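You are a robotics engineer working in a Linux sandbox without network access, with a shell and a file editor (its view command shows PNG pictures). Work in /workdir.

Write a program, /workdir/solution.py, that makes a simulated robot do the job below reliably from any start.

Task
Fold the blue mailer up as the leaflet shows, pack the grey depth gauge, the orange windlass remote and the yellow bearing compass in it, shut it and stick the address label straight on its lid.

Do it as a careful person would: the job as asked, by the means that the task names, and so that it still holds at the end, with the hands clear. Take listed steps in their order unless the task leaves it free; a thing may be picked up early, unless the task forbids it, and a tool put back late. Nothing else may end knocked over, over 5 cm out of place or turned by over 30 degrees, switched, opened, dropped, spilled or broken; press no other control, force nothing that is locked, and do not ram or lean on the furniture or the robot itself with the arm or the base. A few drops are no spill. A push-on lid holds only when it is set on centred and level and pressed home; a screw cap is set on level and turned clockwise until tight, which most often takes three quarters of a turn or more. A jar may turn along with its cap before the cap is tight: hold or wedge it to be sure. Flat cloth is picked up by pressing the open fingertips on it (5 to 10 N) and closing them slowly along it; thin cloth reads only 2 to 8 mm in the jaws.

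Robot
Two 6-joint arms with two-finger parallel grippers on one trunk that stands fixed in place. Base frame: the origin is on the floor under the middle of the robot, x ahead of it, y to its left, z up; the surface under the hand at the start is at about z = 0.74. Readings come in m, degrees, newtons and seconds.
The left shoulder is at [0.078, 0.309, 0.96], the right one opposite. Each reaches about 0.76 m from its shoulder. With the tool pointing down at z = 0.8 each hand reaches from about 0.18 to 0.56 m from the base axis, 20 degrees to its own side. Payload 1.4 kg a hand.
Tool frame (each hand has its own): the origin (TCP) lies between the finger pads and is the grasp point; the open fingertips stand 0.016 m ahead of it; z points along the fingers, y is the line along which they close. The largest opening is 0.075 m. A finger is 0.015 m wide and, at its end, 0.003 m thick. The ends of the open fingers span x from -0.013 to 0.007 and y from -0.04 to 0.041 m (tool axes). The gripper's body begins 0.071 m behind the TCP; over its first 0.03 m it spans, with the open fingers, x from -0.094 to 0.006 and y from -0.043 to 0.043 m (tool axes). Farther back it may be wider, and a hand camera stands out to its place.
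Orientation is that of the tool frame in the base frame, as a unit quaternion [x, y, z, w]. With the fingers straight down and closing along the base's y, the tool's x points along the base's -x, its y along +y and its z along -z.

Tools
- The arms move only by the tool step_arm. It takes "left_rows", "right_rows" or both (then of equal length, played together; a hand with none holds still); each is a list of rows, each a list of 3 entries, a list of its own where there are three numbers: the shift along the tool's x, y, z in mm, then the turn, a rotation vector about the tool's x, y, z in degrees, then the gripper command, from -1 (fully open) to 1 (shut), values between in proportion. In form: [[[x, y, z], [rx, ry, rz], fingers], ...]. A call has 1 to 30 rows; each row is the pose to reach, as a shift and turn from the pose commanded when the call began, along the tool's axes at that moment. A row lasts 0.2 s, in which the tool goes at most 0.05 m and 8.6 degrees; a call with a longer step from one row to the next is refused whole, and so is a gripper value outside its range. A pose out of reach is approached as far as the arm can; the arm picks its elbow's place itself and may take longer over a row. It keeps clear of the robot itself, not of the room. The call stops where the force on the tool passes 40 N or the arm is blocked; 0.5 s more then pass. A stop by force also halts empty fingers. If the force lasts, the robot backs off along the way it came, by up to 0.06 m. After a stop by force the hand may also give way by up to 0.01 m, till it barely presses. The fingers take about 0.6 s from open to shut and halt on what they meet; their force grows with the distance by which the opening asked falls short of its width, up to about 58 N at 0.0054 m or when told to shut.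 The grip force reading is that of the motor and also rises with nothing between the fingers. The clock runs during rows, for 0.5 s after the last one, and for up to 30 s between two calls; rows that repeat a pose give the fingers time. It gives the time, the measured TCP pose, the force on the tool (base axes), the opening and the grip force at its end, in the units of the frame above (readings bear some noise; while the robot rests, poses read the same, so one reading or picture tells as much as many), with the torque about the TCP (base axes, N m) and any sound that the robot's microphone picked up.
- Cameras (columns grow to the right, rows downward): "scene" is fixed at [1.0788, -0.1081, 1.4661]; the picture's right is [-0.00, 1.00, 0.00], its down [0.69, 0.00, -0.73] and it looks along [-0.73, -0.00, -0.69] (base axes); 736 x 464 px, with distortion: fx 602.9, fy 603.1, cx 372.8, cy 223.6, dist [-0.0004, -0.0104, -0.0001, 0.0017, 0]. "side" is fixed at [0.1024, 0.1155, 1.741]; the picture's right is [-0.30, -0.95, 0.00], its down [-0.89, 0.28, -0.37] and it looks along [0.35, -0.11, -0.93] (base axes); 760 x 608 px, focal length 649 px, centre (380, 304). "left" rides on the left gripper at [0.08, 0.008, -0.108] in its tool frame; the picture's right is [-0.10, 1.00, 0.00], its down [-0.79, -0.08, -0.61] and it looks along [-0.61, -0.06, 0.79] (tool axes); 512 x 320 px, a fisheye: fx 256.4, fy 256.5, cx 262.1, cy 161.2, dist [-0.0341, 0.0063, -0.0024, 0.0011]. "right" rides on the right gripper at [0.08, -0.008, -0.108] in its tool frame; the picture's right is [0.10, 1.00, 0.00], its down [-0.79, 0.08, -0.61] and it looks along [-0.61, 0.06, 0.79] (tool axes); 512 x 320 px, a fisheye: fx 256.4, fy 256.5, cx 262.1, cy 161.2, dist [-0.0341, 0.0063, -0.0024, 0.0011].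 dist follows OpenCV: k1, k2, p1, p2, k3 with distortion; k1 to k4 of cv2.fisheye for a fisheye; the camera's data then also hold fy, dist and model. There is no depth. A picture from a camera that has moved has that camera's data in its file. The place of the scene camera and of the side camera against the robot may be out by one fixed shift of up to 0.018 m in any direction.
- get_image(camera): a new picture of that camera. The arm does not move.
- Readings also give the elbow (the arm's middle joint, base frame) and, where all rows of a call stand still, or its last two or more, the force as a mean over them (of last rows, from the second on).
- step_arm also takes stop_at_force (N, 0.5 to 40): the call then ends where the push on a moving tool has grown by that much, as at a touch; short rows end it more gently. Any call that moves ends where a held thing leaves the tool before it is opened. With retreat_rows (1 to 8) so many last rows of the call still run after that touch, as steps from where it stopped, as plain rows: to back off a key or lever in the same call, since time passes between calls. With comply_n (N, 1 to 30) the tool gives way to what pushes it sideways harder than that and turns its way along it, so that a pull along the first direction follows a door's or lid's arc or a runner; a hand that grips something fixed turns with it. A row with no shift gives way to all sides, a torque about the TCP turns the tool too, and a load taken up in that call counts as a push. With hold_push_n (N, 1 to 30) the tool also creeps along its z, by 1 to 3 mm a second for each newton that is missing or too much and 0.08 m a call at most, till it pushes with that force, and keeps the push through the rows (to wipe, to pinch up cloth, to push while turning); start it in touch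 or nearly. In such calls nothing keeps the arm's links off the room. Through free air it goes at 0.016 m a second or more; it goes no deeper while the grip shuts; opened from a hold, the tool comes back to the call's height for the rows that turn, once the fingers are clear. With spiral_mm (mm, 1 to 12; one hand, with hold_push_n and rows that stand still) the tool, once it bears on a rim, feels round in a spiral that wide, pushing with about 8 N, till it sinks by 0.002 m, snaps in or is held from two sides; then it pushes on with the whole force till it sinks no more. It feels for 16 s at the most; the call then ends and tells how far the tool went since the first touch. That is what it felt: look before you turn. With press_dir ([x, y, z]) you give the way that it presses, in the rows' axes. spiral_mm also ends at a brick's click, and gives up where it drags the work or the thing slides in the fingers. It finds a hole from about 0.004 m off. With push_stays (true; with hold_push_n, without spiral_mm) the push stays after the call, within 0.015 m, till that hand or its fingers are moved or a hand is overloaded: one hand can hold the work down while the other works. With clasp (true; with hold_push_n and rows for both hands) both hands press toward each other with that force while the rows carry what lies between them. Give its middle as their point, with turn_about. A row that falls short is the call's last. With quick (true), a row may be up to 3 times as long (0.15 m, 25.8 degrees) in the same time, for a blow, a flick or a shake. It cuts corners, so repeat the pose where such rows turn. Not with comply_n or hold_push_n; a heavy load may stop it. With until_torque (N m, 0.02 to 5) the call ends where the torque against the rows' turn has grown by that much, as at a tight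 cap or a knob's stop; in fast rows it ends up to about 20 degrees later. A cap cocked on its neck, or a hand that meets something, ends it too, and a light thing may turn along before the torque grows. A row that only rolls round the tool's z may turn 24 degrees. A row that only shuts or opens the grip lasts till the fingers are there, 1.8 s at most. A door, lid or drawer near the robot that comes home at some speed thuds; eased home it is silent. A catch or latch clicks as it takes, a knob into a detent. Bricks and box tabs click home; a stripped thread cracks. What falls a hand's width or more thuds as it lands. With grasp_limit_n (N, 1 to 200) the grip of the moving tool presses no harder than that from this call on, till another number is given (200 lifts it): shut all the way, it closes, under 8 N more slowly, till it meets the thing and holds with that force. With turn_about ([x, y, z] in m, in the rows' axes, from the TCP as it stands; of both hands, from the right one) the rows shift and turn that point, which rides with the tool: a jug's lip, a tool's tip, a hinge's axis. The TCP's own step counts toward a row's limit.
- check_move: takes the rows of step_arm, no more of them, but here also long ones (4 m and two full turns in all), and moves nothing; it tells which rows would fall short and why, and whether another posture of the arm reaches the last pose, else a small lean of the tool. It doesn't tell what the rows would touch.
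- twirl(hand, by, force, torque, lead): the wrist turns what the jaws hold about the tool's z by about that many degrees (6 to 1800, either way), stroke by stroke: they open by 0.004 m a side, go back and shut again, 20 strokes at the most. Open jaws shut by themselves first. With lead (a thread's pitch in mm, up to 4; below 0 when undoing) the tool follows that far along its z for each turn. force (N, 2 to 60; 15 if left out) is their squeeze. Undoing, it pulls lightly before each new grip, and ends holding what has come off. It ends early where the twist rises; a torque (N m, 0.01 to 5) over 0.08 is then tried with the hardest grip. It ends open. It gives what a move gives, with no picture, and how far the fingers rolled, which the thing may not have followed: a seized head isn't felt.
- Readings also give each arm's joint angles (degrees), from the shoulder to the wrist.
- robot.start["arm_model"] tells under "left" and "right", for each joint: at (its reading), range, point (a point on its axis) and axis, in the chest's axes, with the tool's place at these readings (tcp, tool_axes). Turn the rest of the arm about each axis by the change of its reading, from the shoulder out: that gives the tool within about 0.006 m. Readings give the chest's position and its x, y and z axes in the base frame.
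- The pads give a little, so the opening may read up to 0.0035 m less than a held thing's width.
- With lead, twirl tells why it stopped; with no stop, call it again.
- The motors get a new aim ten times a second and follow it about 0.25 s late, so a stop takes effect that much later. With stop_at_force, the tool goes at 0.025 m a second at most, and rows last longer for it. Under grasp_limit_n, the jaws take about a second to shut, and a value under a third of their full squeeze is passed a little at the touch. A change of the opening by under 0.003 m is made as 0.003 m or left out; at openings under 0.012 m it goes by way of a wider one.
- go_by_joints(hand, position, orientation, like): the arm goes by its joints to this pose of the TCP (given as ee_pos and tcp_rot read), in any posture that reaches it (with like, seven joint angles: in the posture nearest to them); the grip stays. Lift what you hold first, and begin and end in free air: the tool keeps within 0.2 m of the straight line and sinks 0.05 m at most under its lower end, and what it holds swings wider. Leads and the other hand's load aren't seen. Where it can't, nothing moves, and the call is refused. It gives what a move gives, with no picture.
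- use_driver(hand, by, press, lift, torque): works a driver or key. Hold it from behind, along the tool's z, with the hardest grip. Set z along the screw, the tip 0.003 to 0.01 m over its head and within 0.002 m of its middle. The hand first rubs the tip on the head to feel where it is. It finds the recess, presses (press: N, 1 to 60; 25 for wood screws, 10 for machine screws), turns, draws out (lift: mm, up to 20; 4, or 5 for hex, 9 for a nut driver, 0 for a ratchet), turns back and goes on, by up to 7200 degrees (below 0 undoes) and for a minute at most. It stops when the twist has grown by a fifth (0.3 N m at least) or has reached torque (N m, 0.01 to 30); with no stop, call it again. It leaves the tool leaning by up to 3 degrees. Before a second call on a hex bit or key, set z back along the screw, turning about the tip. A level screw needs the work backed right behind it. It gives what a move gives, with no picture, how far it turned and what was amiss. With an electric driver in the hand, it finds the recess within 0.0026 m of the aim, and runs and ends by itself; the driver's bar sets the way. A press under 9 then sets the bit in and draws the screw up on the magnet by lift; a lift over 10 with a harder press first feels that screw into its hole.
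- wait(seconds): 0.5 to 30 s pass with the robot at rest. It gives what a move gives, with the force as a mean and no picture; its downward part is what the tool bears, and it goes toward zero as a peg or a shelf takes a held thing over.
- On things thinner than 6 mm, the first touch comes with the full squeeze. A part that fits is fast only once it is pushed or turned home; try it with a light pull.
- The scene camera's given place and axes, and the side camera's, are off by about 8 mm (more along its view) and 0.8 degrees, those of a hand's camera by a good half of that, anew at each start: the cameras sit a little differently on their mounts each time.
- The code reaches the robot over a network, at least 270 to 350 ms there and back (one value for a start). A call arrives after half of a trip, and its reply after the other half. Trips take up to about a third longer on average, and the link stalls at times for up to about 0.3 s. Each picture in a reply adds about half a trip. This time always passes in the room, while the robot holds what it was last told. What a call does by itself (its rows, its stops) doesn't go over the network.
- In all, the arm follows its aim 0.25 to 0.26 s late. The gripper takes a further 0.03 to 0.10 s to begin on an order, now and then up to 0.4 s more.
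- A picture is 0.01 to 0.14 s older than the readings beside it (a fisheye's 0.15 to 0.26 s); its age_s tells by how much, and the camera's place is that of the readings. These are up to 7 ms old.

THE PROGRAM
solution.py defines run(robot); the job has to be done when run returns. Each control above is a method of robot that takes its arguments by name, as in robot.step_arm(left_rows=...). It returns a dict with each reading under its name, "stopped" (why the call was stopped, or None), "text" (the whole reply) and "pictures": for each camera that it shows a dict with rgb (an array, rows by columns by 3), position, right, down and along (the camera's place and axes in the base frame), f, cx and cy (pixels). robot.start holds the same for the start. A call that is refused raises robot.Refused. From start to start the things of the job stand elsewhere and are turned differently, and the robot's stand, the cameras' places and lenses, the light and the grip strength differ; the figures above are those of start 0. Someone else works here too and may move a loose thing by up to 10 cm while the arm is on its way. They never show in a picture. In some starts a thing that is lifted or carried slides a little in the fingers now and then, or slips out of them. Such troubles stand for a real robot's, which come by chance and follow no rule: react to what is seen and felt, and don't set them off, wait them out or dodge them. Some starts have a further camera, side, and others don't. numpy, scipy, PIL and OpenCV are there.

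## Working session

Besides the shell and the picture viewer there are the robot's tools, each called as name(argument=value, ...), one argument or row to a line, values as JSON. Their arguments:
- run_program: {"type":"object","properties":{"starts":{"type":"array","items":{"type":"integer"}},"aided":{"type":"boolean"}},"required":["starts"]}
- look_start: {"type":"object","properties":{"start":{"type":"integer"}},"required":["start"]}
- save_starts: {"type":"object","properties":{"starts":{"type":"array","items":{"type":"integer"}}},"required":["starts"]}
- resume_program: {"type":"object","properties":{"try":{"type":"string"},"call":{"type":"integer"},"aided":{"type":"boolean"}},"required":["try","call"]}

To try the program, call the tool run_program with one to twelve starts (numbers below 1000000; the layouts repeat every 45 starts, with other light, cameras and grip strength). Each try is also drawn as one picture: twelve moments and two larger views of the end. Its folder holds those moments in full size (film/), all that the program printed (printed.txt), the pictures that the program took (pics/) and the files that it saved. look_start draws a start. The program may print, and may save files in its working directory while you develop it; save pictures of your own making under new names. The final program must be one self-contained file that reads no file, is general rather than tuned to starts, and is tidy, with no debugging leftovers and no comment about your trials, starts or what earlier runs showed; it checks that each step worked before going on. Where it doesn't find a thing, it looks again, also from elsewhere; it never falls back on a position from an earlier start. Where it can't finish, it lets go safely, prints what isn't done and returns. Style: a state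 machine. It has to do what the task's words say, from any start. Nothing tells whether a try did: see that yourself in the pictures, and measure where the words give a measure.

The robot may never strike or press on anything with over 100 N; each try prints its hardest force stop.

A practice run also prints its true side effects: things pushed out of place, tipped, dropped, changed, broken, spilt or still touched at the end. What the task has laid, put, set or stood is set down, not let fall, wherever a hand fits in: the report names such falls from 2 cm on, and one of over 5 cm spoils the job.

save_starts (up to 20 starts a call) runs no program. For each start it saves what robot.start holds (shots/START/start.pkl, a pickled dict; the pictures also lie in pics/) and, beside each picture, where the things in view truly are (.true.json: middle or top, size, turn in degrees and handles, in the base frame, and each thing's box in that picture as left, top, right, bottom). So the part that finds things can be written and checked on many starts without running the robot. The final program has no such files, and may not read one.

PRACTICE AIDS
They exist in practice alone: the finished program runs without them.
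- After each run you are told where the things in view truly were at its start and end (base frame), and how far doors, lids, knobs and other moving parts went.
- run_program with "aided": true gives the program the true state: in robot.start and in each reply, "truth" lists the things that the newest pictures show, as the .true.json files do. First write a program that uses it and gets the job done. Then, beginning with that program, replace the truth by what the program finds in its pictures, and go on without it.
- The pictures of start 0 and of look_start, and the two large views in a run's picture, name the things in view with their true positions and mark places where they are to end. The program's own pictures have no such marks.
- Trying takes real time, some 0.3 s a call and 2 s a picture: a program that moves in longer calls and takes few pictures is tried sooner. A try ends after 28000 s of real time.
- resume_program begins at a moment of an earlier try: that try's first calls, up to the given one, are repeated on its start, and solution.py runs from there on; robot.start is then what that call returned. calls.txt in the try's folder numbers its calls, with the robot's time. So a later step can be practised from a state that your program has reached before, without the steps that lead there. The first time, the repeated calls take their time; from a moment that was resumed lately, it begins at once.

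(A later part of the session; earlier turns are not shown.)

```bash
cd /workdir/dev; cat p55_flap.py p58_label.py z80_run.py
```

```text
# ---------------------------------------------------------------- ways to fold a flap
# Each of these builds a manoeuvre from a few numbers, or a stack of manoeuvres from arrays of them.

FINGER_RIM = np.array([(x, side * np.interp(-z, (-0.016, 0, 0.03, 0.055), (0.0025, 0.004, 0.012, 0.022)), z)
                       for z in np.arange(TIP, -0.05, -0.003) for x in (0.007, z - 0.021) for side in (1, -1)])
CREASE_MOMENTS, TABLE_FRICTION = (0.6, 1.1), 0.6


def depth_inside(name, points, way=None):
    """How far points of the flat blank lie inside a panel, or how far it is from them to its outline along a way."""
    bounds = BOUNDS[NAMES.index(name)]
    bounds = bounds[size(bounds[:, :2]) > 0]
    depths = bounds[:, 2] - points[..., :2] @ bounds[:, :2].T
    if way is not None:
        depths = depths / np.maximum(way[..., :2] @ bounds[:, :2].T, 0.01)
    return depths.min(-1)


class Flap:
    """A panel's own frame: x runs out from its crease, y along the crease, z out of its inner face."""

    def __init__(self, mailer, name):
        _, point, axis, outline = PANELS[name]
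        self.flat = frame(np.array([cross(Z, axis), -axis, Z]).T, point)
        self.frame, self.name = mailer.panel(name) @ self.flat, name
        self.axes, self.run = self.frame[:3, :3], -axis.sum()
        own = (outline - point[:2]) @ self.flat[:2, :2]
        self.length, self.moment = own[:, 0].max(), CREASE_MOMENTS[abs(axis).argmax()] * np.ptp(own[:, 1])
        self.middle = self.run * own[:, 1].mean()

    def point(self, along, out, up=0.0):
        """along is the blank's u or v, whichever runs along the crease."""
        return carry(self.frame, vector(out, self.run * along, up))

    def folding(self, degrees):
        """The motion of the flap when it is folded further."""
        return hinge(self.frame[:3, 3], -self.axes[:, 1], degrees)

    def inside(self, along, out, way=None):
        return depth_inside(self.name, carry(self.flat, vector(out, self.run * along, 0)),
                            None if way is None else turned(self.flat, way))


def corner(lean):
    """The x of the fingertip's corner that leads when the tool leans about its y."""
    return 0.0005 - 0.0055 * np.tanh(lean / 3)


def sign(x):
    return np.where(x < 0, -1.0, 1.0)


def backed_off(pose, distance):
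    return pose @ shift(0, 0, -distance)


def edge_pinch(mailer, name, along, flip, lean, top):
    """Lifts a flap by top degrees: one fingertip bears down on its crease while the other squeezes its edge."""
    flap, flip, press, rest = Flap(mailer.folded({name: 0}), name), sign(flip), 17, mailer.folds[name]
    span = flap.length * math.cos(math.radians(rest)) + 0.004
    touch = [n for n in NAMES if CARRIED[NAMES.index(n), NAMES.index(name)]]

    def step(angle=0, out=0.0, tilt=0, height=0.0, force=0.0, share=0.0, told=None, card=None, opening=span):
        rotation = flap.axes @ turn(Y, math.degrees(CARD / span) + tilt) @ leaning(-90 * flip, 0, lean)
        foot = flap.point(along, opening - 0.005 + out, height - CARD / 2)
        pose = flap.folding(angle) @ tool_at(rotation, foot, vector(corner(lean), flip * opening / 2, TIP))
        at = carry(pose, vector(corner(lean), flip * opening * (share - 0.5), TIP))
        return Step(pose, opening, -force * Z, at, card, touch, told)

    if rest < 3:
        hover = step(0, 0.005, 3, 0.015, card=mailer)
        land = [step(0, 0.005, 3), step(0, 0.005, 3, 0, 2, 1), step(0, -0.001, 3, 0, 0.5, 1), step(force=3, share=0.5),
                step(force=press, share=0.15, card=mailer)]
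    else:
        wide = min(span + 0.01, OPEN)
        hover = step(height=0.015 + flap.length * math.sin(math.radians(rest)), card=mailer, opening=wide)
        land = [step(0, 0, -2, 0.002, opening=wide), step(0, 0, -2, 0.002, press, card=mailer, opening=wide)]
    return Manoeuvre(
        liking=top / 60 - (lean / 50) ** 2, hover=[hover], land=land,
        squeeze=[step(force=press, share=0.15 * (rest < 3), told=span / 2)] * 3,
        lift=[step(top * k / 12, force=press, told=span / 2, card=mailer if k % 6 == 0 else None) for k in range(1, 13)],
        leave=[step(top, force=press / 2, told=OPEN), step(top, told=OPEN, card=mailer),
               step(top, height=0.035 + 0.6 * flap.length * math.sin(math.radians(rest)), told=OPEN, card=mailer)])


def springs_to(top):
    """Where a crease comes to rest after it was held at top degrees for a while."""
    return 0.59 * top - 4


def bending(mailer, *legs):
    """The mailer's states on the way through these folds, each with the share of its full moment that each crease has."""
    rest, most, now, states = dict(mailer.folds), dict(mailer.folds), mailer.folds, []
    for leg in legs:
        count = 1 + int(max(abs(angle - now[name]) for name, angle in leg.items()) / 24)
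        for share in np.arange(1, count + 1) / count:
            state = mailer.folded(now | {name: now[name] + share * (angle - now[name]) for name, angle in leg.items()})
            for name, angle in state.folds.items():
                most[name] = max(most[name], angle)
                rest[name] = min(max(rest[name], springs_to(most[name])), angle)
                state.efforts[name] = (angle - rest[name]) / 42
            states.append(state)
        now = states[-1].folds
    return states


def crank(mailer, name, creases, fold, ease, press, along, out, slant, flip, gap=0.022):
    """Takes a flap by its faces and leads it through the states of fold and of ease, bearing down meanwhile.

    creases are those that bend, from the flap inward; the last one takes the downward push.
    """
    first, touch, heading = Flap(mailer, name), [name], turn(Z, slant)
    depth = np.clip(first.inside(along, out, heading[..., 0]), 0, 0.06)
    held = tool_at(heading @ turn(Y, 90) @ leaning(90 * sign(flip)), vector(out, first.run * along, 0))

    def step(state, loaded=True, opening=CARD, told=0, back=0.0):
        pose = Flap(state, name).frame @ backed_off(held, back)
        if not loaded:
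            return Step(pose, opening, card=state, touch=touch, told=told)
        outer, root = Flap(state, creases[0]), Flap(state, creases[-1])
        at, foot = (f.point((pose[..., :3, 3] - f.frame[:3, 3]) @ f.axes[:, 1] * f.run, 0) for f in (outer, root))
        own, inner = (state.efforts[f.name] * f.moment for f in (outer, root))
        down = -press * max(state.efforts.values()) * Z
        return Step(pose, opening, (inner - own) / root.length * root.axes[:, 2] + down, at, state, touch, told,
                    cross(foot - at, down) - own * outer.axes[:, 1])

    last = (fold + ease)[-1]
    return Manoeuvre(
        margins=[(first.inside(along, out) - 0.008) / 0.005, (0.045 - depth) / 0.015],
        hover=[Step(first.frame @ backed_off(held, depth + 0.014), gap, card=mailer)],
        enter=[step(mailer, False, gap, gap)], shut=[Step(first.frame @ held, CARD, told=0)] * 2,
        work=[step(state) for state in fold], ease=[step(state) for state in ease],
        leave=[step(last, False, gap, gap, back) for back in (0, 0, depth + 0.016)])


def bearing(flap, rotation, along, depth, clear=0.0):
    """The pose in which the shut fingers bear on a flap's edge or outer face, where they touch, a margin, and the
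    way that their side runs there. They reach past the edge by depth, or as far as the table lets them."""
    local = flap.axes.T @ rotation
    past = local[..., 2, 2] < 0
    down = unit(vector(np.where(past, local[..., 0, 2], -1), 0, local[..., 2, 2] * past))
    away = vector(np.maximum(-down[..., 2], 1e-3), 0, np.minimum(down[..., 0], -0.05))
    rim = (FINGER_RIM - (0, 0, TIP)) @ np.swapaxes(local, -1, -2)

    def touching(reach):
        tip = vector(flap.length, flap.run * along, 0) + scaled(down, reach)
        points = rim + tip[..., None, :]
        needed = np.minimum((-CARD / 2 - points[..., 2]) / away[..., 2:], (flap.length - points[..., 0]) / away[..., :1]).max(-1)
        return tip + scaled(away, needed + clear), needed

    (short, _), (tip, needed) = touching(depth - 0.008), touching(depth)
    ramp = turned(flap.axes, unit(tip - short))
    sunk = TABLE - 0.001 - carry(flap.frame, tip)[..., 2] - (rim @ flap.axes[2]).min(-1)
    pose = frame(position=scaled(ramp, np.maximum(sunk, 0) / np.minimum(ramp[..., 2], -0.3))) @ flap.frame @ tool_at(local, tip)
    contact = flap.point(along, flap.length - depth * np.clip(local[..., 2, 2] * 4, 0, 1))
    return pose, contact, np.minimum((-away[..., 2] - 0.3) / 0.35, (0.02 - needed) / 0.008), ramp


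def crease_force(state, name, crease, contact):
    """The force at a point of a panel that just bends a crease."""
    flap, root = Flap(state, name), Flap(state, crease)
    lever = (contact - root.frame[:3, 3]) @ flap.axes[:, 0]
    return scaled(flap.axes[:, 2], root.moment / np.maximum(lever, 0.02))


def push(states, name, crease, along, depth, *angles):
    """Folds a crease through the states, the shut fingers behind a flap; angles are those of the tool at the start and end.

    A flap that leads another crease curls up by itself unless the fingers come under it at a shallow slope.
    The front wall grows stiffer toward the end, where it bends its flat ears back against the side walls.
    """
    begin, end, touch, margins, ramps = np.array(angles[:3]), np.array(angles[3:]), [name], [], []
    folds = [state.folds[crease] for state in states]

    def step(state, clear=0.0, effort=0.0):
        share = (state.folds[crease] - folds[0]) / (max(folds) - folds[0])
        rotation = states[0].place[:3, :3] @ leaning(*(begin + share * (end - begin)))
        pose, contact, margin, ramp = bearing(Flap(state, name), rotation, along, depth, clear)
        margins.append(margin), ramps.append(ramp[..., 2])
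        return Step(pose, 0, effort * crease_force(state, name, crease, contact), contact, state, touch)

    enter, leave = step(states[0], 0.006), step(states[-1], 0.008)
    fold = [step(state, 0, min(1, (angle - folds[0]) / 28) + (name == 'front') * max(0, angle - 135) / 7)
            for state, angle in zip(states[:-1], folds)]
    ease = [step(state, 0, (state.folds[crease] - folds[-1]) / (max(folds) - folds[-1]))
            for state in states[-3::-1] if state.folds[crease] > folds[-1]]
    shallow = (ramps[0] + 0.92) / 0.16 if name != crease else 2
    return Manoeuvre(
        margins=[np.min(margins, 0), shallow], liking=-(abs(end - begin).sum(0) / 300) ** 2,
        hover=[Step(backed_off(enter.pose, depth + 0.014), 0, card=states[0], touch=touch)], enter=[enter], fold=fold,
        leave=ease + [leave, Step(backed_off(leave.pose, depth + 0.016), 0, card=states[-1], touch=touch)])


def wall_parts(side):
    return [side + part for part in (' outer', ' top', ' inner')]


def ears_of(side):
    return [side + ' front ear', side + ' back ear']


def roll(mailer, side, along, lean, tilt):
    """Rolls a raised side wall over the ears and squeezes it shut; one finger leads it and the other backs it.

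    The leading fingertip first pushes close to the narrow top strip, so that both of the strip's creases give.
    Their springs then share the bend, which takes the tabs down into their slots.
    """
    outer, _, inner = parts = wall_parts(side)
    flip, base, gap = SIDE[side], Flap(mailer.folded({outer: 0}), outer), 0.034
    rest, touch = np.array([mailer.folds[name] for name in parts]), parts + ears_of(side)

    def state(folds):
        return mailer.folded(dict(zip(parts, folds)))

    def turned_by(degrees):
        return base.axes @ turn(Y, degrees) @ leaning(-90 * flip, 0, lean)

    def leading(folds, out, push, opening=gap, clear=0.0):
        folds = np.maximum(folds, rest)
        card = state(folds)
        flap = Flap(card, inner)
        contact = flap.point(along, out, -CARD / 2 - clear)
        pose = tool_at(turned_by(np.maximum(tilt, min(112 - folds.sum(), 48))), contact,
                       vector(corner(lean), -flip * (opening / 2 + np.interp(folds.sum(), (150, 190), (0.003, 0.001))), TIP))
        return Step(pose, opening, push * unit(flap.axes[:, 2] - 0.3 * (folds.sum() > 160) * base.axes[:, 0]), contact, card, touch)

    def combing(height, share, folds, opening=gap, down=0.0, told=None, cant=0.0):
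        back = base.point(along, CARD / 2, height - CARD / 2)
        pose = tool_at(turned_by(share * tilt - cant), back, vector(corner(lean), flip * opening / 2, TIP))
        return Step(pose, opening, -down * Z - 0.8 * (told is None) * base.axes[:, 0], None, state(folds), touch, told)

    enter, home, thick = leading(rest, 0.012, 0, 0.048, 0.007), (90, 85, 95), 0.0098
    bend = [leading((angle, 0, rest[2] + 3), 0.012, push, opening) for angle, push, opening in
            ((0, 0, 0.048), (60, 0.4, 0.041), (75, 0.7, gap))]
    bend += [leading(folds, out, push) for folds, out, push in (
        ((90, 6, 28), 0.012, 2.2), ((90, 14, 36), 0.014, 3.9), ((90, 30, 42), 0.017, 3.5), ((90, 48, 45), 0.021, 2.9),
        ((90, 64, 48), 0.026, 2.4))]
    return Manoeuvre(
        liking=-((lean + 25) / 50) ** 2 - ((tilt - 24) / 25) ** 2 + 5 * along, snug=0.3,
        hover=[Step(backed_off(enter.pose, 0.035), enter.opening, card=mailer, touch=touch)], enter=[enter], bend=bend,
        comb=[combing(height, share, folds, down=down) for height, share, folds, down in (
            (0.047, 0.7, (90, 70, 48), 3), (0.042, 0.3, (90, 85, 48), 4), (0.03, 0, (90, 98, 50), 4), (0.015, 0, (90, 98, 58), 3))],
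        squeeze=[combing(0.015, 0, folds, opening, 1, cant=1) for opening, folds in ((0.025, (90, 90, 75)), (0.017, home))],
        shut=[combing(0.015, 0, home, thick, told=0, cant=cant) for cant in (1, 1, 5, 5)],
        drag=[combing(height, 0, home, thick, down, 0, 2) for height, down in ((0.015, 0), (0.013, 8), (0.009, 14))],
        again=[combing(height, 0, home, 0.014, cant=1) for height in (0.012, 0.012, 0.018)],
        leave=[combing(height, 0, home, 0.026, told=0.026) for height in (0.012, 0.012, 0.09)])


def seat(mailer, side, along, flip, askew, lean, opening):
    """Presses on the top of a rolled wall with both fingertips, each across it."""
    touch = wall_parts(side) + ears_of(side)
    ridge = Flap(mailer, side + ' top').point(along, 0.0045, -CARD / 2)
    rotation = mailer.place[:3, :3] @ leaning(90 * sign(flip) + askew, 0, lean)

    def step(up=0.0, force=0.0):
        return Step(tool_at(rotation, ridge + up * Z), opening, -force * Z, None, mailer, touch)

    return Manoeuvre(
        liking=-(askew / 25) ** 2 - (lean / 20) ** 2 - (along / 0.03) ** 2 + 8 * opening,
        hover=[step(0.02)], enter=[step(0.002)], work=[step(0, 6), step(-0.001, 18), step(-0.002, 28)], leave=[step(), step(0.03)])


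def bear_down(states, pushes, press, u, v, yaw, lean, opening):
    """Holds the mailer down with both fingertips on one of the panels that lie flat through all the states.

    Only the friction under the fingertips keeps the worker's pushes from swivelling the mailer about them.
    """
    flat = np.all([state.frames()[:, 2, 2] > 0.99 for state in states], 0)
    panels = [name for name in ('floor', 'back', 'lid', 'left outer', 'right outer') if flat[NAMES.index(name)]]
    pose = states[0].place @ tool_at(leaning(yaw, 0, lean), vector(u, v, CARD), vector(corner(lean), 0, TIP))
    across = scaled(turned(turn(Z, yaw), Y)[..., :2], opening / 2 + 0.002)
    tips = vector(u, v) + np.array([across, -across])
    inside = np.max([depth_inside(name, tips).min(0) for name in panels], 0)
    swivel = np.max([abs(cross(step.at - pose[..., :3, 3], step.force)[..., 2] + step.moment[2])
                     for step in pushes if step.force[2] > -0.7 * size(step.force)], 0, initial=0)
    return Manoeuvre(
        margins=[(inside - 0.003) / 0.006, 2 - 2 * swivel / (TABLE_FRICTION * press * opening / 2)], liking=-0.1 * (abs(v) > 0.1),
        hover=[Step(shift(0, 0, 0.025) @ pose, opening, card=states[0])], enter=[Step(pose, opening)], shut=[],
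        work=[Step(pose, opening, -press * Z, card=state, touch=panels) for state in states],
        leave=[Step(pose, opening), Step(shift(0, 0, 0.025) @ pose, opening, card=states[-1])])


def wall_grip(states, side, press, along, depth, lean, flip):
    """Takes the mailer by a finished wall, and carries it or holds it down through the states."""
    first, last = states[0], states[-1]
    if side == 'front':
        touch, thick, yaw, spot = [side], CARD, 0, vector(-0.0625, along, 0.07 - depth)
    else:
        touch = wall_parts(side) + ears_of(side)
        thick, yaw, spot = 0.0095, 90, vector(along, SIDE[side] * 0.1, 0.07 - depth)
    held = tool_at(leaning(yaw + 90 * sign(flip), 0, lean), spot)

    def step(card, opening=thick, told=0, up=0.0, down=0.0):
        return Step(card.place @ shift(0, 0, up) @ held, opening, -down * Z, None, card, touch, told)

    return Manoeuvre(
        liking=-(lean / 60) ** 2,
        hover=[step(first, 0.03, 0.03, depth + 0.02)], enter=[step(first, 0.03, 0.03)], shut=[step(first)] * 2,
        work=[step(state, down=press) for state in states],
        leave=[step(last), step(last, 0.03, 0.03), step(last, 0.03, 0.03), step(last, 0.03, 0.03, depth + 0.02)])


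def stroke(mailer, name, crease, top, end, press, *grip, gap=0.022):
    """Cranks a crease to top degrees by a flap, and eases it back to end."""
    states = bending(mailer, {crease: top}, {crease: end})
    count = 1 + int(np.argmax([state.folds[crease] for state in states]))
    return crank(mailer, name, [crease], states[:count], states[count:], press, *grip, gap=gap)


# ---------------------------------------------------------------- ways to handle the label

LABEL_SPOT, LABEL_HOLD, LABEL_DROOP = (0.0, -0.02, 0.0703), -0.035, 6
LABEL_BALLS = vector([0, 0.03, 0.03], [0, -0.02, 0.02], 0, 0.015)


def label_grip(across, askew, pitch, flip):
    """The tool's pose in the label's frame when it holds the end that stands out from the feeder."""
    rotation = turn(Y, pitch) @ turn(Z, askew) @ turn(Y, -90) @ leaning(90 * sign(flip))
    return tool_at(rotation, vector(LABEL_HOLD, across, 0), (0.001, 0, TIP))


def label_point(pitch):
    """Pitches the label's far end down about the line where it is held."""
    return hinge(vector(LABEL_HOLD, 0, 0), Y, pitch)


def peel(mailer, place, across, askew, pitch, flip):
    """Takes the label by its free end and peels it off the feeder."""
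    pose, gap = place @ label_grip(across, askew, pitch, flip), 0.02
    margins = [(0.031 - abs(across)) / 0.005, (0.04 + across * np.sign(askew) - 0.03 * abs(np.sin(np.radians(askew)))) / 0.03]
    lift = [place @ shift(0.1 * length, 0, 0.45 * length) @ inverse(place) @ pose for length in (0.02, 0.05, 0.08)]
    return Manoeuvre(
        margins=margins, hover=[Step(place @ shift(-0.03, 0, 0.03 * np.tan(np.radians(pitch))) @ inverse(place) @ pose, gap, card=mailer)],
        enter=[Step(pose, gap, card=mailer)], shut=[Step(pose, 0)] * 2,
        lift=[Step(up, 0) for up in lift] + [Step(shift(0, 0, 0.035) @ lift[-1], 0, card=mailer)])


def label_held(across, askew, pitch, flip):
    """The tool's pose in the frame of the label once that is off the feeder and lies in the plane of the jaws."""
    return label_point(-pitch) @ label_grip(across, askew, pitch, flip)


def apply_label(mailer, grip, about, slope):
    """Lays the held label on the lid, far end first, and draws the finger out from under it."""
    spot = mailer.place @ frame(turn(Z, 90 + 90 * sign(about)), LABEL_SPOT)

    def step(share, up, opening=0.0, back=0.0, touch=('lid',)):
        rise, length = np.radians(share * slope), LABEL.half[0] - LABEL_HOLD
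        pose = spot @ shift(length * (1 - np.cos(rise)), 0, length * np.sin(rise) + up) @ label_point(slope) @ grip
        return Step(backed_off(pose, back), opening, card=mailer, touch=touch)

    return Manoeuvre(
        liking=-((slope - 15) / 40) ** 2 - 0.15 * sign(about), hover=[step(1, 0.02, touch=())],
        lower=[step(1, 0.003), step(0.7, 0.003), step(0.4, 0.003), step(0, 0.004)],
        leave=[step(0, 0.007, 0.008), step(0, 0.001, 0.008, 0.025), step(0, 0.02, 0.008, 0.035, ())])


def dab(mailer, place, flip, lean):
    """Presses a label that lies on the lid down with both fingertips, a finger's width at a time."""
    rotation, opening = leaning(90 + 90 * sign(flip), 0, lean), 0.034

    def step(along, up=0.0, force=0.0, card=None):
        pose = place @ tool_at(rotation, vector(along, 0, up), vector(corner(lean), 0, TIP))
        return Step(pose, opening, -force * Z, card=card, touch=['lid'])

    spots = np.linspace(-0.038, 0.038, 8)
    return Manoeuvre(
        liking=-(lean / 20) ** 2, hover=[step(spots[0], 0.02, card=mailer)],
        work=[s for along in spots for s in (step(along, 0.006), step(along), step(along, 0, 6), step(along, 0, 6),
                                             step(along), step(along, 0.006))],
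        leave=[step(spots[-1], 0.006, card=mailer), step(spots[-1], 0.04)])


def run(robot):
    job, state, visits, upset = Job(robot), 'survey', dict.fromkeys(STATES, 0), False
    while state != 'done':
        work, patience = STATES[state]
        visits[state] += 1
        if visits[state] > patience:
            job.give_up()
            print(f'Stopped at "{state}". Not done: {", ".join(job.left_to_do()) or "nothing"}.')
            return
        try:
            if upset:
                job.recover()
            state, upset = work(job), False
        except TROUBLES as setback:
            print(f'Setback at "{state}": {setback}')
            upset = True
    print('The mailer is folded, packed, shut and labelled.')
```

```bash
cd /workdir/dev; cat p60_hands.py
```

```text
# ---------------------------------------------------------------- choosing hands and places, and doing the folds

ROOMY, TIGHT = 0.7, 0.45
EITHER = (-1, 1)
ANY_LEAN = [(-180, 180), (-50, 50), (-45, 45)]
BACK_EAR_GRIP = [(0.08, 0.115), (0.02, 0.047), (-90, 120), EITHER]
WALL_GRIP = [(-0.042, 0.03), (0.022, 0.045), (-46, 46), EITHER]
FRONT_GRIP = [(-0.08, 0.08), (0.022, 0.04), (-46, 46), EITHER]
ANY_PUSH = [(0.016, 0.022)] + 2 * [(-180, 180), (-58, 58), (-45, 45)]
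INNER_GRIP = [(-0.045, 0.045), (0.025, 0.052), (-100, 100), EITHER]
ROLL = [(-0.03, 0.025), (-45, 10), (14, 30)]
SEAT = [(-0.02, 0.02), EITHER, (-25, 25), (-14, 14), (0.004, 0.05)]


def card_balls(mailer):
    """The mailer's cut edges as balls in its own frame."""
    index = np.flatnonzero(SAMPLE_CUT & ~SAMPLE_SLIT)[::2]
    points = carry(mailer.at(np.eye(4)).frames()[SAMPLE_PANEL[index]], vector(*SAMPLE_PLACE[index].T, CARD / 2))
    return vector(*points.T, CARD / 2)


def hands_for(name):
    """Both hands, first the one on that panel's side."""
    return ('left', 'right') if name.startswith('left') else ('right', 'left')


def either(hands, build, bounds):
    """The options to do one errand with one of these hands."""
    return [[Errand(hand, build, bounds)] for hand in hands]


class Hoist:
    """A hand that holds the back wall up by an ear: its step to do so, and its steps to leave or to ease the wall down."""

    def __init__(self, hand, steps):
        start, last = steps['enter'][-1], steps['work'][-1]
        self.hand, self.leave, self.extra = hand, steps['leave'], 0
        self.hold = Step(last.pose, CARD, -8 * Z, told=0, moment=last.moment)
        self.down = steps['work'][::-1] + [Step(start.pose, CARD, card=start.card, told=0)]

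    def further(self, mailer, degrees):
        """Aims to hold the wall that much higher."""
        motion = Flap(mailer, 'back').folding(degrees)
        self.hold, self.leave = self.hold.moved(motion), [step.moved(motion) for step in self.leave]
        self.extra += degrees


class Hands(Workplace):
    """Plans manoeuvres and carries them out.

    An option is a list of errands: the first is to be done now, the others must be possible at the same place.
    """

    def __init__(self, robot):
        super().__init__(robot)
        self.wish = None        # the spot where the mailer had best lie
        self.cramped = 0        # how often in a row no room was found; then other spots and closer shaves are tried
        self.unsure = {}        # ranges of the folds that were worked on and are not yet measured
        self.letting_go = None  # the hand that helps with one errand, and its steps to leave the mailer
        self.hoist = None       # while a hand holds the back wall up
        self.carrier = None     # the hand that carries an item or the label

    def free_hands(self, first='left'):
        busy = self.hoist.hand if self.hoist else self.carrier
        return [hand for hand in (first, OTHER[first]) if hand != busy]

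    def states_of(self, worker):
        """A function that gives the states through which a worker takes the mailer, wherever that then lies."""
        folds = [step.card.folds for step in worker().steps][::-2]
        return lambda: [self.mailer] + [self.mailer.folded(state) for state in folds[::-1]]

    def bearing_down(self, press=15):
        """Makes the errands on which the other hand could hold the mailer still for a worker."""
        def hold(worker):
            pushes, states, hand = worker().steps, self.states_of(worker), OTHER[worker.hand]
            if not self.locked:
                return [Errand(hand, lambda *p: bear_down(states(), pushes, press, *p), [
                    (-0.05, 0.06 if self.mailer.folds['back'] > 3 else 0.24), (-0.16, 0.16), (-180, 180), (-40, 40), (0.035, 0.07)])]
            side = hand if hand in self.locked else self.locked[0]
            return [Errand(hand, lambda *p: wall_grip(states(), side, 12, *p), WALL_GRIP),
                    Errand(hand, lambda *p: wall_grip(states(), 'front', 10, *p), FRONT_GRIP)][:len(self.locked)]
        return hold

    def roomiest(self, errands, other, enough=ROOMY):
        """The plan for the first of the errands that has room, else the best one."""
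        plans = []
        for errand in errands:
            plans.append(self.plan(errand, other))
            if plans[-1].margin > enough:
                break
        return max(plans, key=lambda plan: plan.margin)

    def team(self, errand, hold):
        """The least margin and the plans of a worker and its helper, who take turns to make room for each other."""
        teams, other = [], None
        for attempt in range(3):
            worker = self.plan(errand, other)
            if worker.margin < 0 and other is None:
                return worker.margin, worker, None
            helper = self.roomiest(hold(worker), self.sweep(worker))
            teams.append((min(worker.margin, helper.margin), worker, helper))
            if helper.margin > min(teams[0][1].margin - 0.01, ROOMY) and worker.margin > min(teams[0][1].margin - 0.15, ROOMY):
                break
            other = self.sweep(self.roomiest(hold(worker), self.sweep(worker, 0.08)) if attempt == 0 else helper)
        return max(teams, key=lambda team: team[0])

    def choose(self, options, hold=None):
        """The least margin, the errand and the helper's errand of the first option that has room, else of the best."""
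        best = (-np.inf,)
        for errand, *others in options:
            if hold:
                margin, worker, helper = self.team(errand, hold)
            else:
                worker, helper = self.plan(errand, self.parked(OTHER[errand.hand])), None
                margin = worker.margin
            margin = min([margin] + [self.plan(other).margin for other in others if margin > 0])
            best = max(best, (margin, worker, helper), key=lambda choice: choice[0])
            if margin > ROOMY:
                break
        return best

    def station(self, errands):
        """The errands' least margin with the mailer at the spot that suits them best, and that spot."""
        balls, back, start = card_balls(self.mailer), inverse(self.mailer.place), spot_of(self.mailer.place)
        cuts = np.cumsum([3] + [len(errand.bounds) for errand in errands[:-1]])
        lack = min(self.room.gaps(moved_balls(self.mailer.place, balls)).min(), 0)

        def margins(tries):
            spots, *numbers = np.split(tries, cuts, 1)
            places, halfway = on_table(spots), on_table((spots + start) / 2)
            return np.column_stack(
                [self.room.gaps(moved_balls(places, balls)).min(1) / 0.008, (spots[:, 0] - self.room.edge - 0.06) / 0.025,
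                 (self.room.gaps(moved_balls(halfway, balls)).min(1) - lack) / 0.008 + 1.5]
                + [self.margins(errand.hand, errand.build(*own.T), None, places @ back) for errand, own in zip(errands, numbers)])

        wish = self.wish + bool(self.cramped) * self.random.uniform(-1, 1, 3) * (0.04, 0.05, 25)
        bounds = [(0.26, 0.44), (wish[1] - 0.12, wish[1] + 0.1), (-55, 35)]
        best = optimise(lambda tries: merit(margins(tries), -size((tries[:, :3] - wish) / (0.15, 0.5, 80))),
                        *zip(*bounds + [bound for errand in errands for bound in errand.bounds]), self.random, 360, 8)[0]
        return margins(best[None]).min(), best[:3]

    def way_to(self, spot):
        """Places through which the mailer can slide to a spot without brushing anything, or None."""
        balls, start, share = card_balls(self.mailer), spot_of(self.mailer.place), np.linspace(0, 1, 25)[:, None]

        def places(bends):
            bulge = bends[..., None, :3] * (1 - share) + bends[..., None, 3:] * share
            return on_table(start + share * (spot - start) + 4 * share * (1 - share) * bulge * (0.07, 0.07, 20))

        def gaps(bends):
            return self.room.gaps(moved_balls(places(bends), balls)).min(-1)

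        def lack(bends):
            off_table = self.room.edge + 0.05 - places(bends)[..., 0, 3]
            return np.maximum(np.maximum(wanted - gaps(bends), off_table), 0).max(-1)

        bends = np.zeros(6)
        ends = gaps(bends)[[0, -1]]
        wanted = np.minimum(0.008, np.minimum(ends[0] + 0.015 * share, ends[1] + 0.015 * (1 - share)))[:, 0]
        if lack(bends) > 0.002:
            bends = optimise(lambda tries: -lack(tries) - 0.0015 * size(tries), [-1] * 6, [1] * 6, self.random, 80, 7)[0]
        return list(places(bends)[4::4]) if gaps(bends).min() > min(0.0045, *ends) - 0.001 else None

    def handles(self):
        """The standing flaps by which the mailer can be slid before it has a finished wall."""
        return [side + ' back ear' for side in ('right', 'left') if 65 < self.mailer.folds[side + ' back ear'] < 110]

    def slide(self, spot):
        """Slides the mailer to a spot, by a finished wall or else by a standing ear; tells whether it could.

        A back wall that is half up is held a little higher on the way: were it bent back, the lid would tip the blank over.
        """
        way = self.way_to(spot)
        if way is None:
            return False

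        def states():
            back = self.mailer.folds['back']
            led = self.mailer.folded({'back': back + 6 * (20 < back < 70)})
            raised = [led.at(shift(0, 0, 0.002) @ place) for place in [self.mailer.place] + way]
            return [self.mailer] + raised + [self.mailer.at(way[-1])]

        options = [option for side in self.locked for option in either(
            hands_for(side), lambda *p, side=side: wall_grip(states(), side, 0, *p), WALL_GRIP)]
        options = options or [option for name in self.handles() for option in either(
            hands_for(name), lambda *p, name=name: crank(self.mailer, name, [name], states(), [], 0, *p), BACK_EAR_GRIP)]
        margin, worker, _ = self.choose(options)
        if margin < 0.15:
            return False
        self.park(OTHER[worker.hand])
        steps = self.arrive(worker)
        self.grasp(worker.hand, steps)
        arm, legs = self.arms[worker.hand], steps['work'][1:-1]
        for passed, leg in zip(legs[:1] + legs, legs):
            self.motion.move(worker.hand, leg, speed=0.012, rate=3)
            lag, angle = apart(arm.pose, arm.meant)
            if lag > 0.016 or angle > 4.5:
                self.mailer = self.mailer.at(on_table(spot_of(passed.card.place)))
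                self.motion.move(worker.hand, passed, speed=0.012, rate=3)
                raise Setback('the mailer has caught on something')
        self.motion.settle([worker.hand])
        self.mailer = steps['work'][-1].card
        self.motion.move(worker.hand, steps['work'][-1:] + steps['leave'], speed=0.015, slips=3)
        self.look(self.eyes.views(worker.hand, 'scene'), 0.007, 3, dict.fromkeys([] if self.locked else legs[0].touch, 5))
        return True

    def prepare(self, options, hold=None):
        """Plans an errand and its helper, if need be after sliding the mailer to where there is room for them."""
        margin, worker, helper = self.choose(options, hold)
        if margin < TIGHT and (self.locked or self.handles()) and self.mailer.folds['lid'] < 60:
            stations = []
            for errands in 3 * options:
                stations.append(self.station(errands))
                if max(stations, key=lambda station: station[0])[0] > (ROOMY if len(stations) < len(options) else TIGHT):
                    break
            for better, spot in sorted(stations, key=lambda station: -station[0]):
                if better > margin + 0.1 and self.slide(spot):
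                    margin, worker, helper = self.choose(options, hold)
                    break
        self.cramped = 0 if margin > max(0.05 - 0.15 * self.cramped, -0.55) else self.cramped + 1
        if self.cramped:
            raise Setback('there is no room for the hands')
        return worker, helper

    def arrive(self, errand, doubts=(), held=None):
        """Takes a hand to the start of its errand, looks at the mailer again, and gives the manoeuvre."""
        first, before = errand()['hover'][0], self.mailer.place
        self.travel(errand.hand, first.pose, first.told, held)
        self.look(self.eyes.views(errand.hand, 'scene'), doubts=doubts)
        way, angle = apart(before, self.mailer.place)
        if way > 0.012 or angle > 5:
            raise Setback('the mailer has moved')
        steps = errand()
        self.motion.move(errand.hand, steps['hover'])
        self.motion.settle([errand.hand])
        return steps

    def mistrust(self, names):
        """Notes that these panels, or those that carry them, may not stand as they were thought to."""
        for name in (set(names) | {PANELS[name][0] for name in names}) & set(NAMES[1:]) - set(self.fast_panels()):
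            angle = self.mailer.folds[name]
            self.unsure[name] = (min(angle - 5, max(angle - 25, 0)), angle + 25)

    def grasp(self, hand, steps, force=25, thinnest=0.001):
        self.motion.move(hand, steps['enter'], speed=0.006)
        for limit in sorted({25, force}) if steps['shut'] else ():
            self.motion.move(hand, steps['shut'], grasp_limit_n=limit)
            if self.arms[hand].opening < thinnest:
                self.mistrust(steps['enter'][-1].touch)
                raise Setback('the fingers hold nothing')

    def begin(self, options, hold=None, doubts=()):
        """Plans one of the options, sets the helper on if it has one, and takes the worker to its start."""
        if self.hoist:
            busy = self.hoist.hand
            worker = self.roomiest([errand for errand, *_ in options if errand.hand != busy], self.posture(busy))
            if worker.margin < 0.05:
                self.cramped = 1
                raise Setback('there is no room beside the hand that holds the back wall')
            return worker, self.arrive(worker, doubts)
        worker, helper = self.prepare(options, hold)
        self.park(worker.hand if helper else OTHER[worker.hand])
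        if helper:
            steps = self.arrive(helper)
            self.grasp(helper.hand, steps)
            self.motion.move(helper.hand, steps['work'][-1], speed=0.008)
            self.letting_go = helper.hand, steps['leave']
        return worker, self.arrive(worker, doubts)

    def let_go(self):
        if self.letting_go:
            (hand, steps), self.letting_go = self.letting_go, None
            self.motion.move(hand, steps, speed=0.015, slips=3)

    def end_hoist(self):
        if self.hoist:
            self.letting_go, self.hoist = (self.hoist.hand, self.hoist.leave), None
        self.let_go()

    def lower_hoist(self):
        """Eases the back wall down before letting go of it: were it to spring back, the lid would tip the blank over."""
        hoist, self.hoist = self.hoist, None
        self.unsure['back'] = (30, 90)
        self.motion.move(hoist.hand, hoist.down, speed=0.012, slips=3)
        self.mailer = self.mailer.folded({'back': hoist.down[-1].card.folds['back']})
        self.withdraw(hoist.hand)
        self.park(hoist.hand)

    def verify(self, hand, expected):
        """Lets go of the mailer and measures the folds that were worked on."""
        self.mailer = self.mailer.folded(expected)
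        self.let_go()
        self.measure(self.free_hands(hand), self.unsure)
        self.unsure = {}

    def withdraw(self, hand):
        """Frees a hand from whatever it was doing, far enough for its fingers to be clear of a wall between them."""
        arm, card = self.arms[hand], self.mailer.frames()
        pose, squeezing = arm.pose, arm.grip < arm.opening - 0.0008
        opening = min(arm.opening + 0.018, OPEN) if squeezing else arm.opening

        def margin(tool):
            joints, stretch = arm.true.solve(tool)
            margins = self.room.margins(Posture(arm, joints, opening), card, self.posture(OTHER[hand]))
            return min(margins.min(), stretch / 5, 1.3)

        if squeezing or arm.load.any() or margin(pose) < 1.3 or carry(pose, (0, 0, TIP))[2] < TABLE + 0.075:
            ways = [length * unit(Z * up - pose[:3, 2]) for length in (0.08, 0.045) for up in (0, 0.6, 3)]
            away = max((shift(*way) @ pose for way in ways), key=margin)
            self.motion.move(hand, [Step(pose, opening)] * 3 + [Step(away, opening)], speed=0.012, slips=3, grasp_limit_n=200)

    def recover(self):
        """After a setback: takes the hands away and looks how things stand."""
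        if self.mailer is None:
            return
        helper, self.letting_go = self.letting_go and self.letting_go[0], None
        if self.hoist and self.arms[self.hoist.hand].opening < 0.001:
            helper, self.hoist = self.hoist.hand, None
            self.unsure['back'] = (30, 90)
        if self.hoist and not self.cramped:
            self.motion.move(self.hoist.hand, self.hoist.hold, speed=0.008, slips=3)
        free = self.free_hands(OTHER[helper or 'right'])
        for hand in free:
            self.withdraw(hand)
        for hand in free:
            self.park(hand)
        if self.hoist and self.cramped:
            self.lower_hoist()
        if self.eyes.calibrated:
            middle = carry(self.mailer.place, 0.03 * Z)
            self.look([self.behold(free[self.random.integers(len(free))], middle), self.eyes.view('scene')], 0.01, 4,
                      ranges=self.unsure)
            self.measure(free, self.unsure)
            self.unsure = {}

    def pinch(self, name, along):
        """Creases a flat flap, so that its edge stands off the table."""
        worker, steps = self.begin(self.pinching(name, along))
        hand, rest = worker.hand, self.mailer.folds[name]
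        self.unsure = {name: (0, 40)}
        self.motion.move(hand, steps['land'], speed=0.004)
        self.motion.move(hand, steps['squeeze'], grasp_limit_n=8)
        for part in (steps['lift'][:4], steps['lift'][4:]):
            self.motion.move(hand, part, grasp_limit_n=8, rate=3)
        caught = self.arms[hand].opening > 1.5 * steps['lift'][0].told
        self.motion.wait(10 if caught else 0.5)
        self.motion.move(hand, steps['leave'], grasp_limit_n=200, slips=3)
        self.verify(hand, {name: 0.6 * (rest + worker.numbers[3]) - 7 if caught else rest})

    def pinching(self, name, along):
        return either(hands_for(name), lambda *p: edge_pinch(self.mailer, name, *p), [along, EITHER, (-35, 35), (31, 50)])

    def push_over(self, name, along, top, press):
        """Pushes a creased flap far over, so that it springs back to upright."""
        def states():
            angles = [angle for angle in (35, 55, 75, 95, 115, 130, 139) if self.mailer.folds[name] + 5 < angle < top - 3]
            return [self.mailer] + [self.mailer.folded({name: angle}) for angle in angles + [top, 0.595 * top]]

        worker, steps = self.begin(either(hands_for(name), lambda *p: push(states(), name, name, *p), [along] + ANY_PUSH),
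                                   self.bearing_down(press), {name: 3})
        hand, ears = worker.hand, [side + ' front ear' for side in SIDE if name == 'front']
        self.unsure = {name: (0, 105)} | dict.fromkeys(ears, (-25, -5))
        self.motion.move(hand, steps['enter'], speed=0.004)
        boost = self.motion.bear(hand, steps['fold'], speed=0.008)
        self.motion.follow({hand: [steps['fold'][-1].boosted(boost)]}, speed=0.008)
        self.motion.wait(12)
        self.motion.move(hand, [step.boosted(min(boost, 1)) for step in steps['leave']], speed=0.015)
        self.verify(hand, {name: 0.595 * top} | dict.fromkeys(ears, -14))

    def cranking(self, name, crease, tops, bounds, hands, end=None, gap=0.022):
        """The options to crank a crease by a flap. A flap that leads another crease is held a little farther in,
        because card that is bent back does not spring back."""
        def build(top, *grip):
            mailer = self.mailer.folded({name: self.mailer.folds[name] + 7 * (name != crease)})
            return stroke(mailer, name, crease, top, springs_to(top) if end is None else end, 5 * (name != crease), *grip, gap=gap)

        return [option for top in tops for option in either(hands, lambda *p, top=top: build(top, *p), bounds)]

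    def crank_over(self, crease, options, doubts, force=200):
        worker, steps = self.begin(options, self.bearing_down(), doubts)
        hand, top = worker.hand, steps['work'][-1].card.folds[crease]
        self.grasp(hand, steps, force)
        rest = self.mailer.folds[crease]
        self.unsure = {crease: (min(rest, top) - 10, max(rest, 0.6 * top) + 6)}
        self.motion.move(hand, steps['work'])
        self.motion.wait(10)
        self.motion.move(hand, steps['ease'] + steps['leave'], speed=0.02, slips=3)
        self.verify(hand, {crease: top if top < rest else max(0.59 * top - (7 if crease == 'back' else 2), rest)})

    def squeeze_over(self, name, top):
        """Folds a wing far over against the lid, so that it springs back to square."""
        def build(*p):
            return squeeze([self.mailer] + bending(self.mailer, {name: top}, {name: springs_to(top)}), name, *p)

        worker, steps = self.begin(either(hands_for(name), build, [(0.185, 0.215), (0.04, 0.048), (-75, 75), (0, 25), EITHER]),
                                   self.bearing_down(), {name: 3, 'lid': 3})
        hand, count = worker.hand, 1 + int(np.argmax([step.card.folds[name] for step in steps['fold']]))
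        self.unsure = {name: (30, 110)}
        self.motion.move(hand, steps['enter'], speed=0.012)
        self.motion.move(hand, steps['fold'][:count], speed=0.008, slips=3, grasp_limit_n=200)
        self.motion.wait(10)
        self.motion.move(hand, steps['fold'][count:] + steps['leave'], speed=0.012, slips=3)
        self.verify(hand, {name: 0.58 * top})

    def raising(self, side, folds=()):
        def states():
            mailer = self.mailer.folded(dict(folds))
            rest = np.array([mailer.folds[name] for name in wall_parts(side)])
            bends = [(angle, rest[1] + 5 * give, rest[2] + 11 * give) for angle, give in
                     ((7, 0.4), (18, 0.8), (32, 1), (48, 1), (64, 1), (80, 1), (88, 1)) if angle > rest[0] + 4]
            return [mailer] + [mailer.folded(dict(zip(wall_parts(side), bend))) for bend in bends + [(48, *rest[1:])]]

        return Errand(side, lambda *p: push(states(), side + ' inner', side + ' outer', *p), [(-0.035, 0.035)] + ANY_PUSH)

    def rolling(self, side, folds=()):
        return Errand(side, lambda *p: roll(self.mailer.folded(dict(folds)), side, *p), ROLL)

    def raise_side(self, side):
        """Creases a side wall by pushing its inner wall up."""
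        outer, _, inner = wall_parts(side)
        steps = self.begin([[self.raising(side)]], self.bearing_down(), {inner: 3})[1]
        self.unsure = {outer: (0, 70), inner: (0, 80)}
        self.motion.move(side, steps['enter'], speed=0.004)
        self.motion.move(side, steps['fold'], speed=0.008)
        self.motion.wait(4)
        self.motion.move(side, steps['leave'], speed=0.015)
        self.verify(side, {outer: 45, inner: self.mailer.folds[inner] + 2})

    def roll_side(self, side):
        outer, top, inner = wall_parts(side)
        steps = self.begin([[self.rolling(side)]], self.bearing_down(), {outer: 3, inner: 3})[1]
        self.unsure, clicks = {outer: (30, 90), inner: (10, 110)}, self.motion.clicks
        self.motion.move(side, steps['enter'] + steps['bend'][:3], speed=0.01, grasp_limit_n=200)
        self.motion.follow({side: steps['bend'][3:]}, 0.004, speed=0.006, slips=3)
        self.mailer = self.mailer.folded({top: 54})
        self.motion.follow({side: steps['comb']}, 0.004, speed=0.006, slips=3)
        self.motion.wait(8)
        self.motion.follow({side: steps['squeeze']}, 0.003, speed=0.004, slips=3)
        for again, light in (([], 6), ([(steps['again'], 6)], 11)):
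            for part, force in again + [(steps['shut'][:2], 50), (steps['shut'][2:], 50)] + [([step] * 2, light) for step in steps['drag']]:
                if self.motion.clicks == clicks:
                    self.motion.move(side, part, speed=0.002, slips=3, grasp_limit_n=force)
        self.motion.move(side, steps['leave'], speed=0.012, slips=3, grasp_limit_n=200)
        self.check_lock(side, clicks)

    def seat_side(self, side):
        clicks, options = self.motion.clicks, either(hands_for(side), lambda *p: seat(self.mailer, side, *p), SEAT)
        worker, steps = self.begin(options, doubts={side + ' outer': 2})
        self.unsure = {side + ' outer': (30, 90), side + ' inner': (10, 110)}
        self.motion.move(worker.hand, steps['enter'], speed=0.008)
        for step in steps['work']:
            self.motion.move(worker.hand, [step] * 2, speed=0.003)
        self.motion.move(worker.hand, steps['leave'], speed=0.01)
        self.check_lock(side, clicks)

    def check_lock(self, side, clicks):
        """Takes a wall as locked if its tabs have clicked, and else measures how it stands."""
        standing = dict(zip(wall_parts(side), (90, 82, 98)))
        if self.motion.clicks == clicks:
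            self.verify(side, standing)
            if self.mailer.folds[side + ' outer'] < 82 or self.mailer.folds[side + ' inner'] < 60:
                self.mailer = self.mailer.folded({side + ' top': 54, side + ' inner': 62})
            return
        self.locked.append(side)
        self.unsure = {}
        self.mailer = self.mailer.folded(standing | dict.fromkeys(ears_of(side), 90) | {'front': 88.5, 'back': 89})
        self.end_hoist()
        self.look(self.eyes.views(*SIDE, 'scene'), 0.008, 4, {'lid': 3})
```

```bash
cd /workdir; ls runs/082_start125 runs/082_start125/film; ls runs/082_start125/pics | tail -40; tail -50 runs/082_start125/calls.txt | cut -c1-200; cat dev/mo.py; cat dev/rp.py
```

```text
runs/082_start125:
calls.txt
film
film.png
pics
printed.txt
solution.py

runs/082_start125/film:
00_0s.png
01_574s.png
02_1093s.png
03_1476s.png
04_1680s.png
05_1874s.png
06_2187s.png
07_2213s.png
08_2241s.png
09_2265s.png
10_2293s.png
11_2314s.png
971_right.json
971_right.png
972_scene.json
972_scene.png
973_left.json
973_left.png
974_scene.json
974_scene.png
976_right.json
976_right.png
978_right.json
978_right.png
979_scene.json
979_scene.png
980_side.json
980_side.png
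982_right.json
982_right.png
983_scene.json
983_scene.png
984_side.json
984_side.png
986_right.json
986_right.png
987_scene.json
987_scene.png
988_side.json
988_side.png
991_left.json
991_left.png
992_scene.json
992_scene.png
993_left.json
993_left.png
994_scene.json
994_scene.png
997_right.json
997_right.png
999_right.json
999_right.png
956 2240.6 s step_arm
957 2240.9 s get_image
958 2241.5 s get_image
959 2242.2 s get_image
960 2242.8 s get_image
961 2247.4 s step_arm
962 2250.3 s step_arm
963 2250.6 s get_image
964 2253.5 s step_arm
965 2253.9 s get_image
966 2254.4 s get_image
967 2255.0 s get_image
968 2258.2 s step_arm
969 2258.5 s get_image
970 2259.1 s get_image
971 2259.6 s get_image
972 2263.9 s step_arm
973 2264.2 s get_image
974 2264.8 s get_image
975 2265.3 s get_image
976 2269.1 s step_arm
977 2270.4 s step_arm
978 2273.1 s step_arm
979 2276.9 s step_arm
980 2277.2 s get_image
981 2277.8 s get_image
982 2278.6 s get_image
983 2279.1 s get_image
984 2283.7 s step_arm
985 2284.1 s get_image
986 2287.2 s step_arm
987 2287.6 s get_image
988 2288.1 s get_image
989 2288.7 s get_image
990 2292.3 s step_arm
991 2292.7 s get_image
992 2293.3 s get_image
993 2293.8 s get_image
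994 2297.3 s step_arm
995 2297.6 s get_image
996 2298.1 s get_image
997 2298.7 s get_image
998 2302.3 s step_arm
999 2303.6 s step_arm
1000 2306.5 s step_arm
1001 2311.2 s step_arm
1002 2311.5 s get_image
1003 2312.1 s get_image
1004 2312.8 s get_image
1005 2313.4 s get_image
# mo.py run a b [cols] : montage of pictures numbered a..b
from PIL import Image, ImageDraw
import glob,sys
d='/workdir/runs/'+sys.argv[1]; num=lambda f:int(f.split('/')[-1].split('_')[0])
F=[f for f in sorted(glob.glob(d+'/pics/*.png'),key=num) if int(sys.argv[2])<=num(f)<=int(sys.argv[3])]
if len(sys.argv)>5: F=[f for f in F if any(c in f.split('/')[-1] for c in sys.argv[5].split(','))]
n=int(sys.argv[4]) if len(sys.argv)>4 else 4; W,H=480,302
im=Image.new('RGB',(n*W,-(-len(F)//n)*H))
for k,f in enumerate(F):
    a=Image.open(f).convert('RGB').resize((W,H)); ImageDraw.Draw(a).text((4,4),f.split('/')[-1],fill=(255,255,0)); im.paste(a,((k%n)*W,(k//n)*H))
im.save('/tmp/a.png'); print(len(F))
# offline calibration of a final-build run from its own pictures
from lib import *
class Tape:
    truth={}; fresh={}; n=0
    def __init__(s,run,i):
        s.D='/workdir/runs/%s/pics/'%run; s.start=start(i); s.F={int(os.path.basename(f).split('_')[0]):f for f in glob.glob(s.D+'*.png') if not os.path.basename(f).startswith('000')}
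        s.start['pictures']={os.path.basename(f)[4:-4]:loadpic(f) for f in glob.glob(s.D+'000_*.png')}
    def get_image(s,camera): return dict(pictures={camera:s.pic})
def nominal_cam(j,h):
    S=start(0); a=Arm(h,S); return inverse(a.nominal.tool(a.reading))@View(S['pictures'][h]).pose
def see(j,n,opening=0.02):
    T=j.eyes.robot; f=T.F[n]; cam=f.split('_')[-1][:-4]; T.pic=loadpic(f)
    if cam in SIDE:
        a=j.arms[cam]; a.reading=a.nominal.solve(View(T.pic).pose@inverse(nominal_cam(j,cam)))[0]; a.goal=a.reading.copy(); a.opening=opening
    return j.eyes.view(cam)
def calibrated(run):
    T=Tape(run,0); j=Dev(T); N=sorted(T.F); fixed=len(j.eyes.fixed)
    views=[see(j,n) for n in N[:fixed]]; place=search(views,BLANK,TABLE,0.006,4)[0]; j.mailer=Fit(Mailer(place),views,level_doubt(place,0.012,2.5),{}).mailer
    before=see(j,N[fixed]); views=[see(j,n,OPEN) for n in N[fixed+1:fixed+17]]
    for h in SIDE: a=j.arms[h]; a.reading=a.true.solve(j.berth(h))[0]
    views+=[see(j,n) for n in N[fixed+17:2*fixed+17]]
    j.mailer=Mailer(j.eyes.calibrate(j.mailer.place,views+[before])); return j
```

```bash
cd /workdir; ls runs/082_start125/pics/*.png | sed 's/.*\///' | sort -n | tail -50 | tr '\n' ' '; cd dev; python3 mo.py 082_start125 960 1000 4
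```

```text
962_side.png 964_right.png 965_scene.png 966_side.png 971_right.png 972_scene.png 973_left.png 974_scene.png 976_right.png 978_right.png 979_scene.png 980_side.png 982_right.png 983_scene.png 984_side.png 986_right.png 987_scene.png 988_side.png 991_left.png 992_scene.png 993_left.png 994_scene.png 997_right.png 999_right.png 1000_scene.png 1001_side.png 1003_right.png 1004_scene.png 1005_side.png 1007_right.png 1008_scene.png 1009_side.png 1014_right.png 1015_scene.png 1016_left.png 1017_scene.png 1019_right.png 1021_right.png 1022_scene.png 1023_side.png 1025_right.png 1026_scene.png 1027_side.png 1029_right.png 1030_scene.png 1031_side.png 1036_left.png 1037_scene.png 1038_left.png 1039_scene.png 27
```

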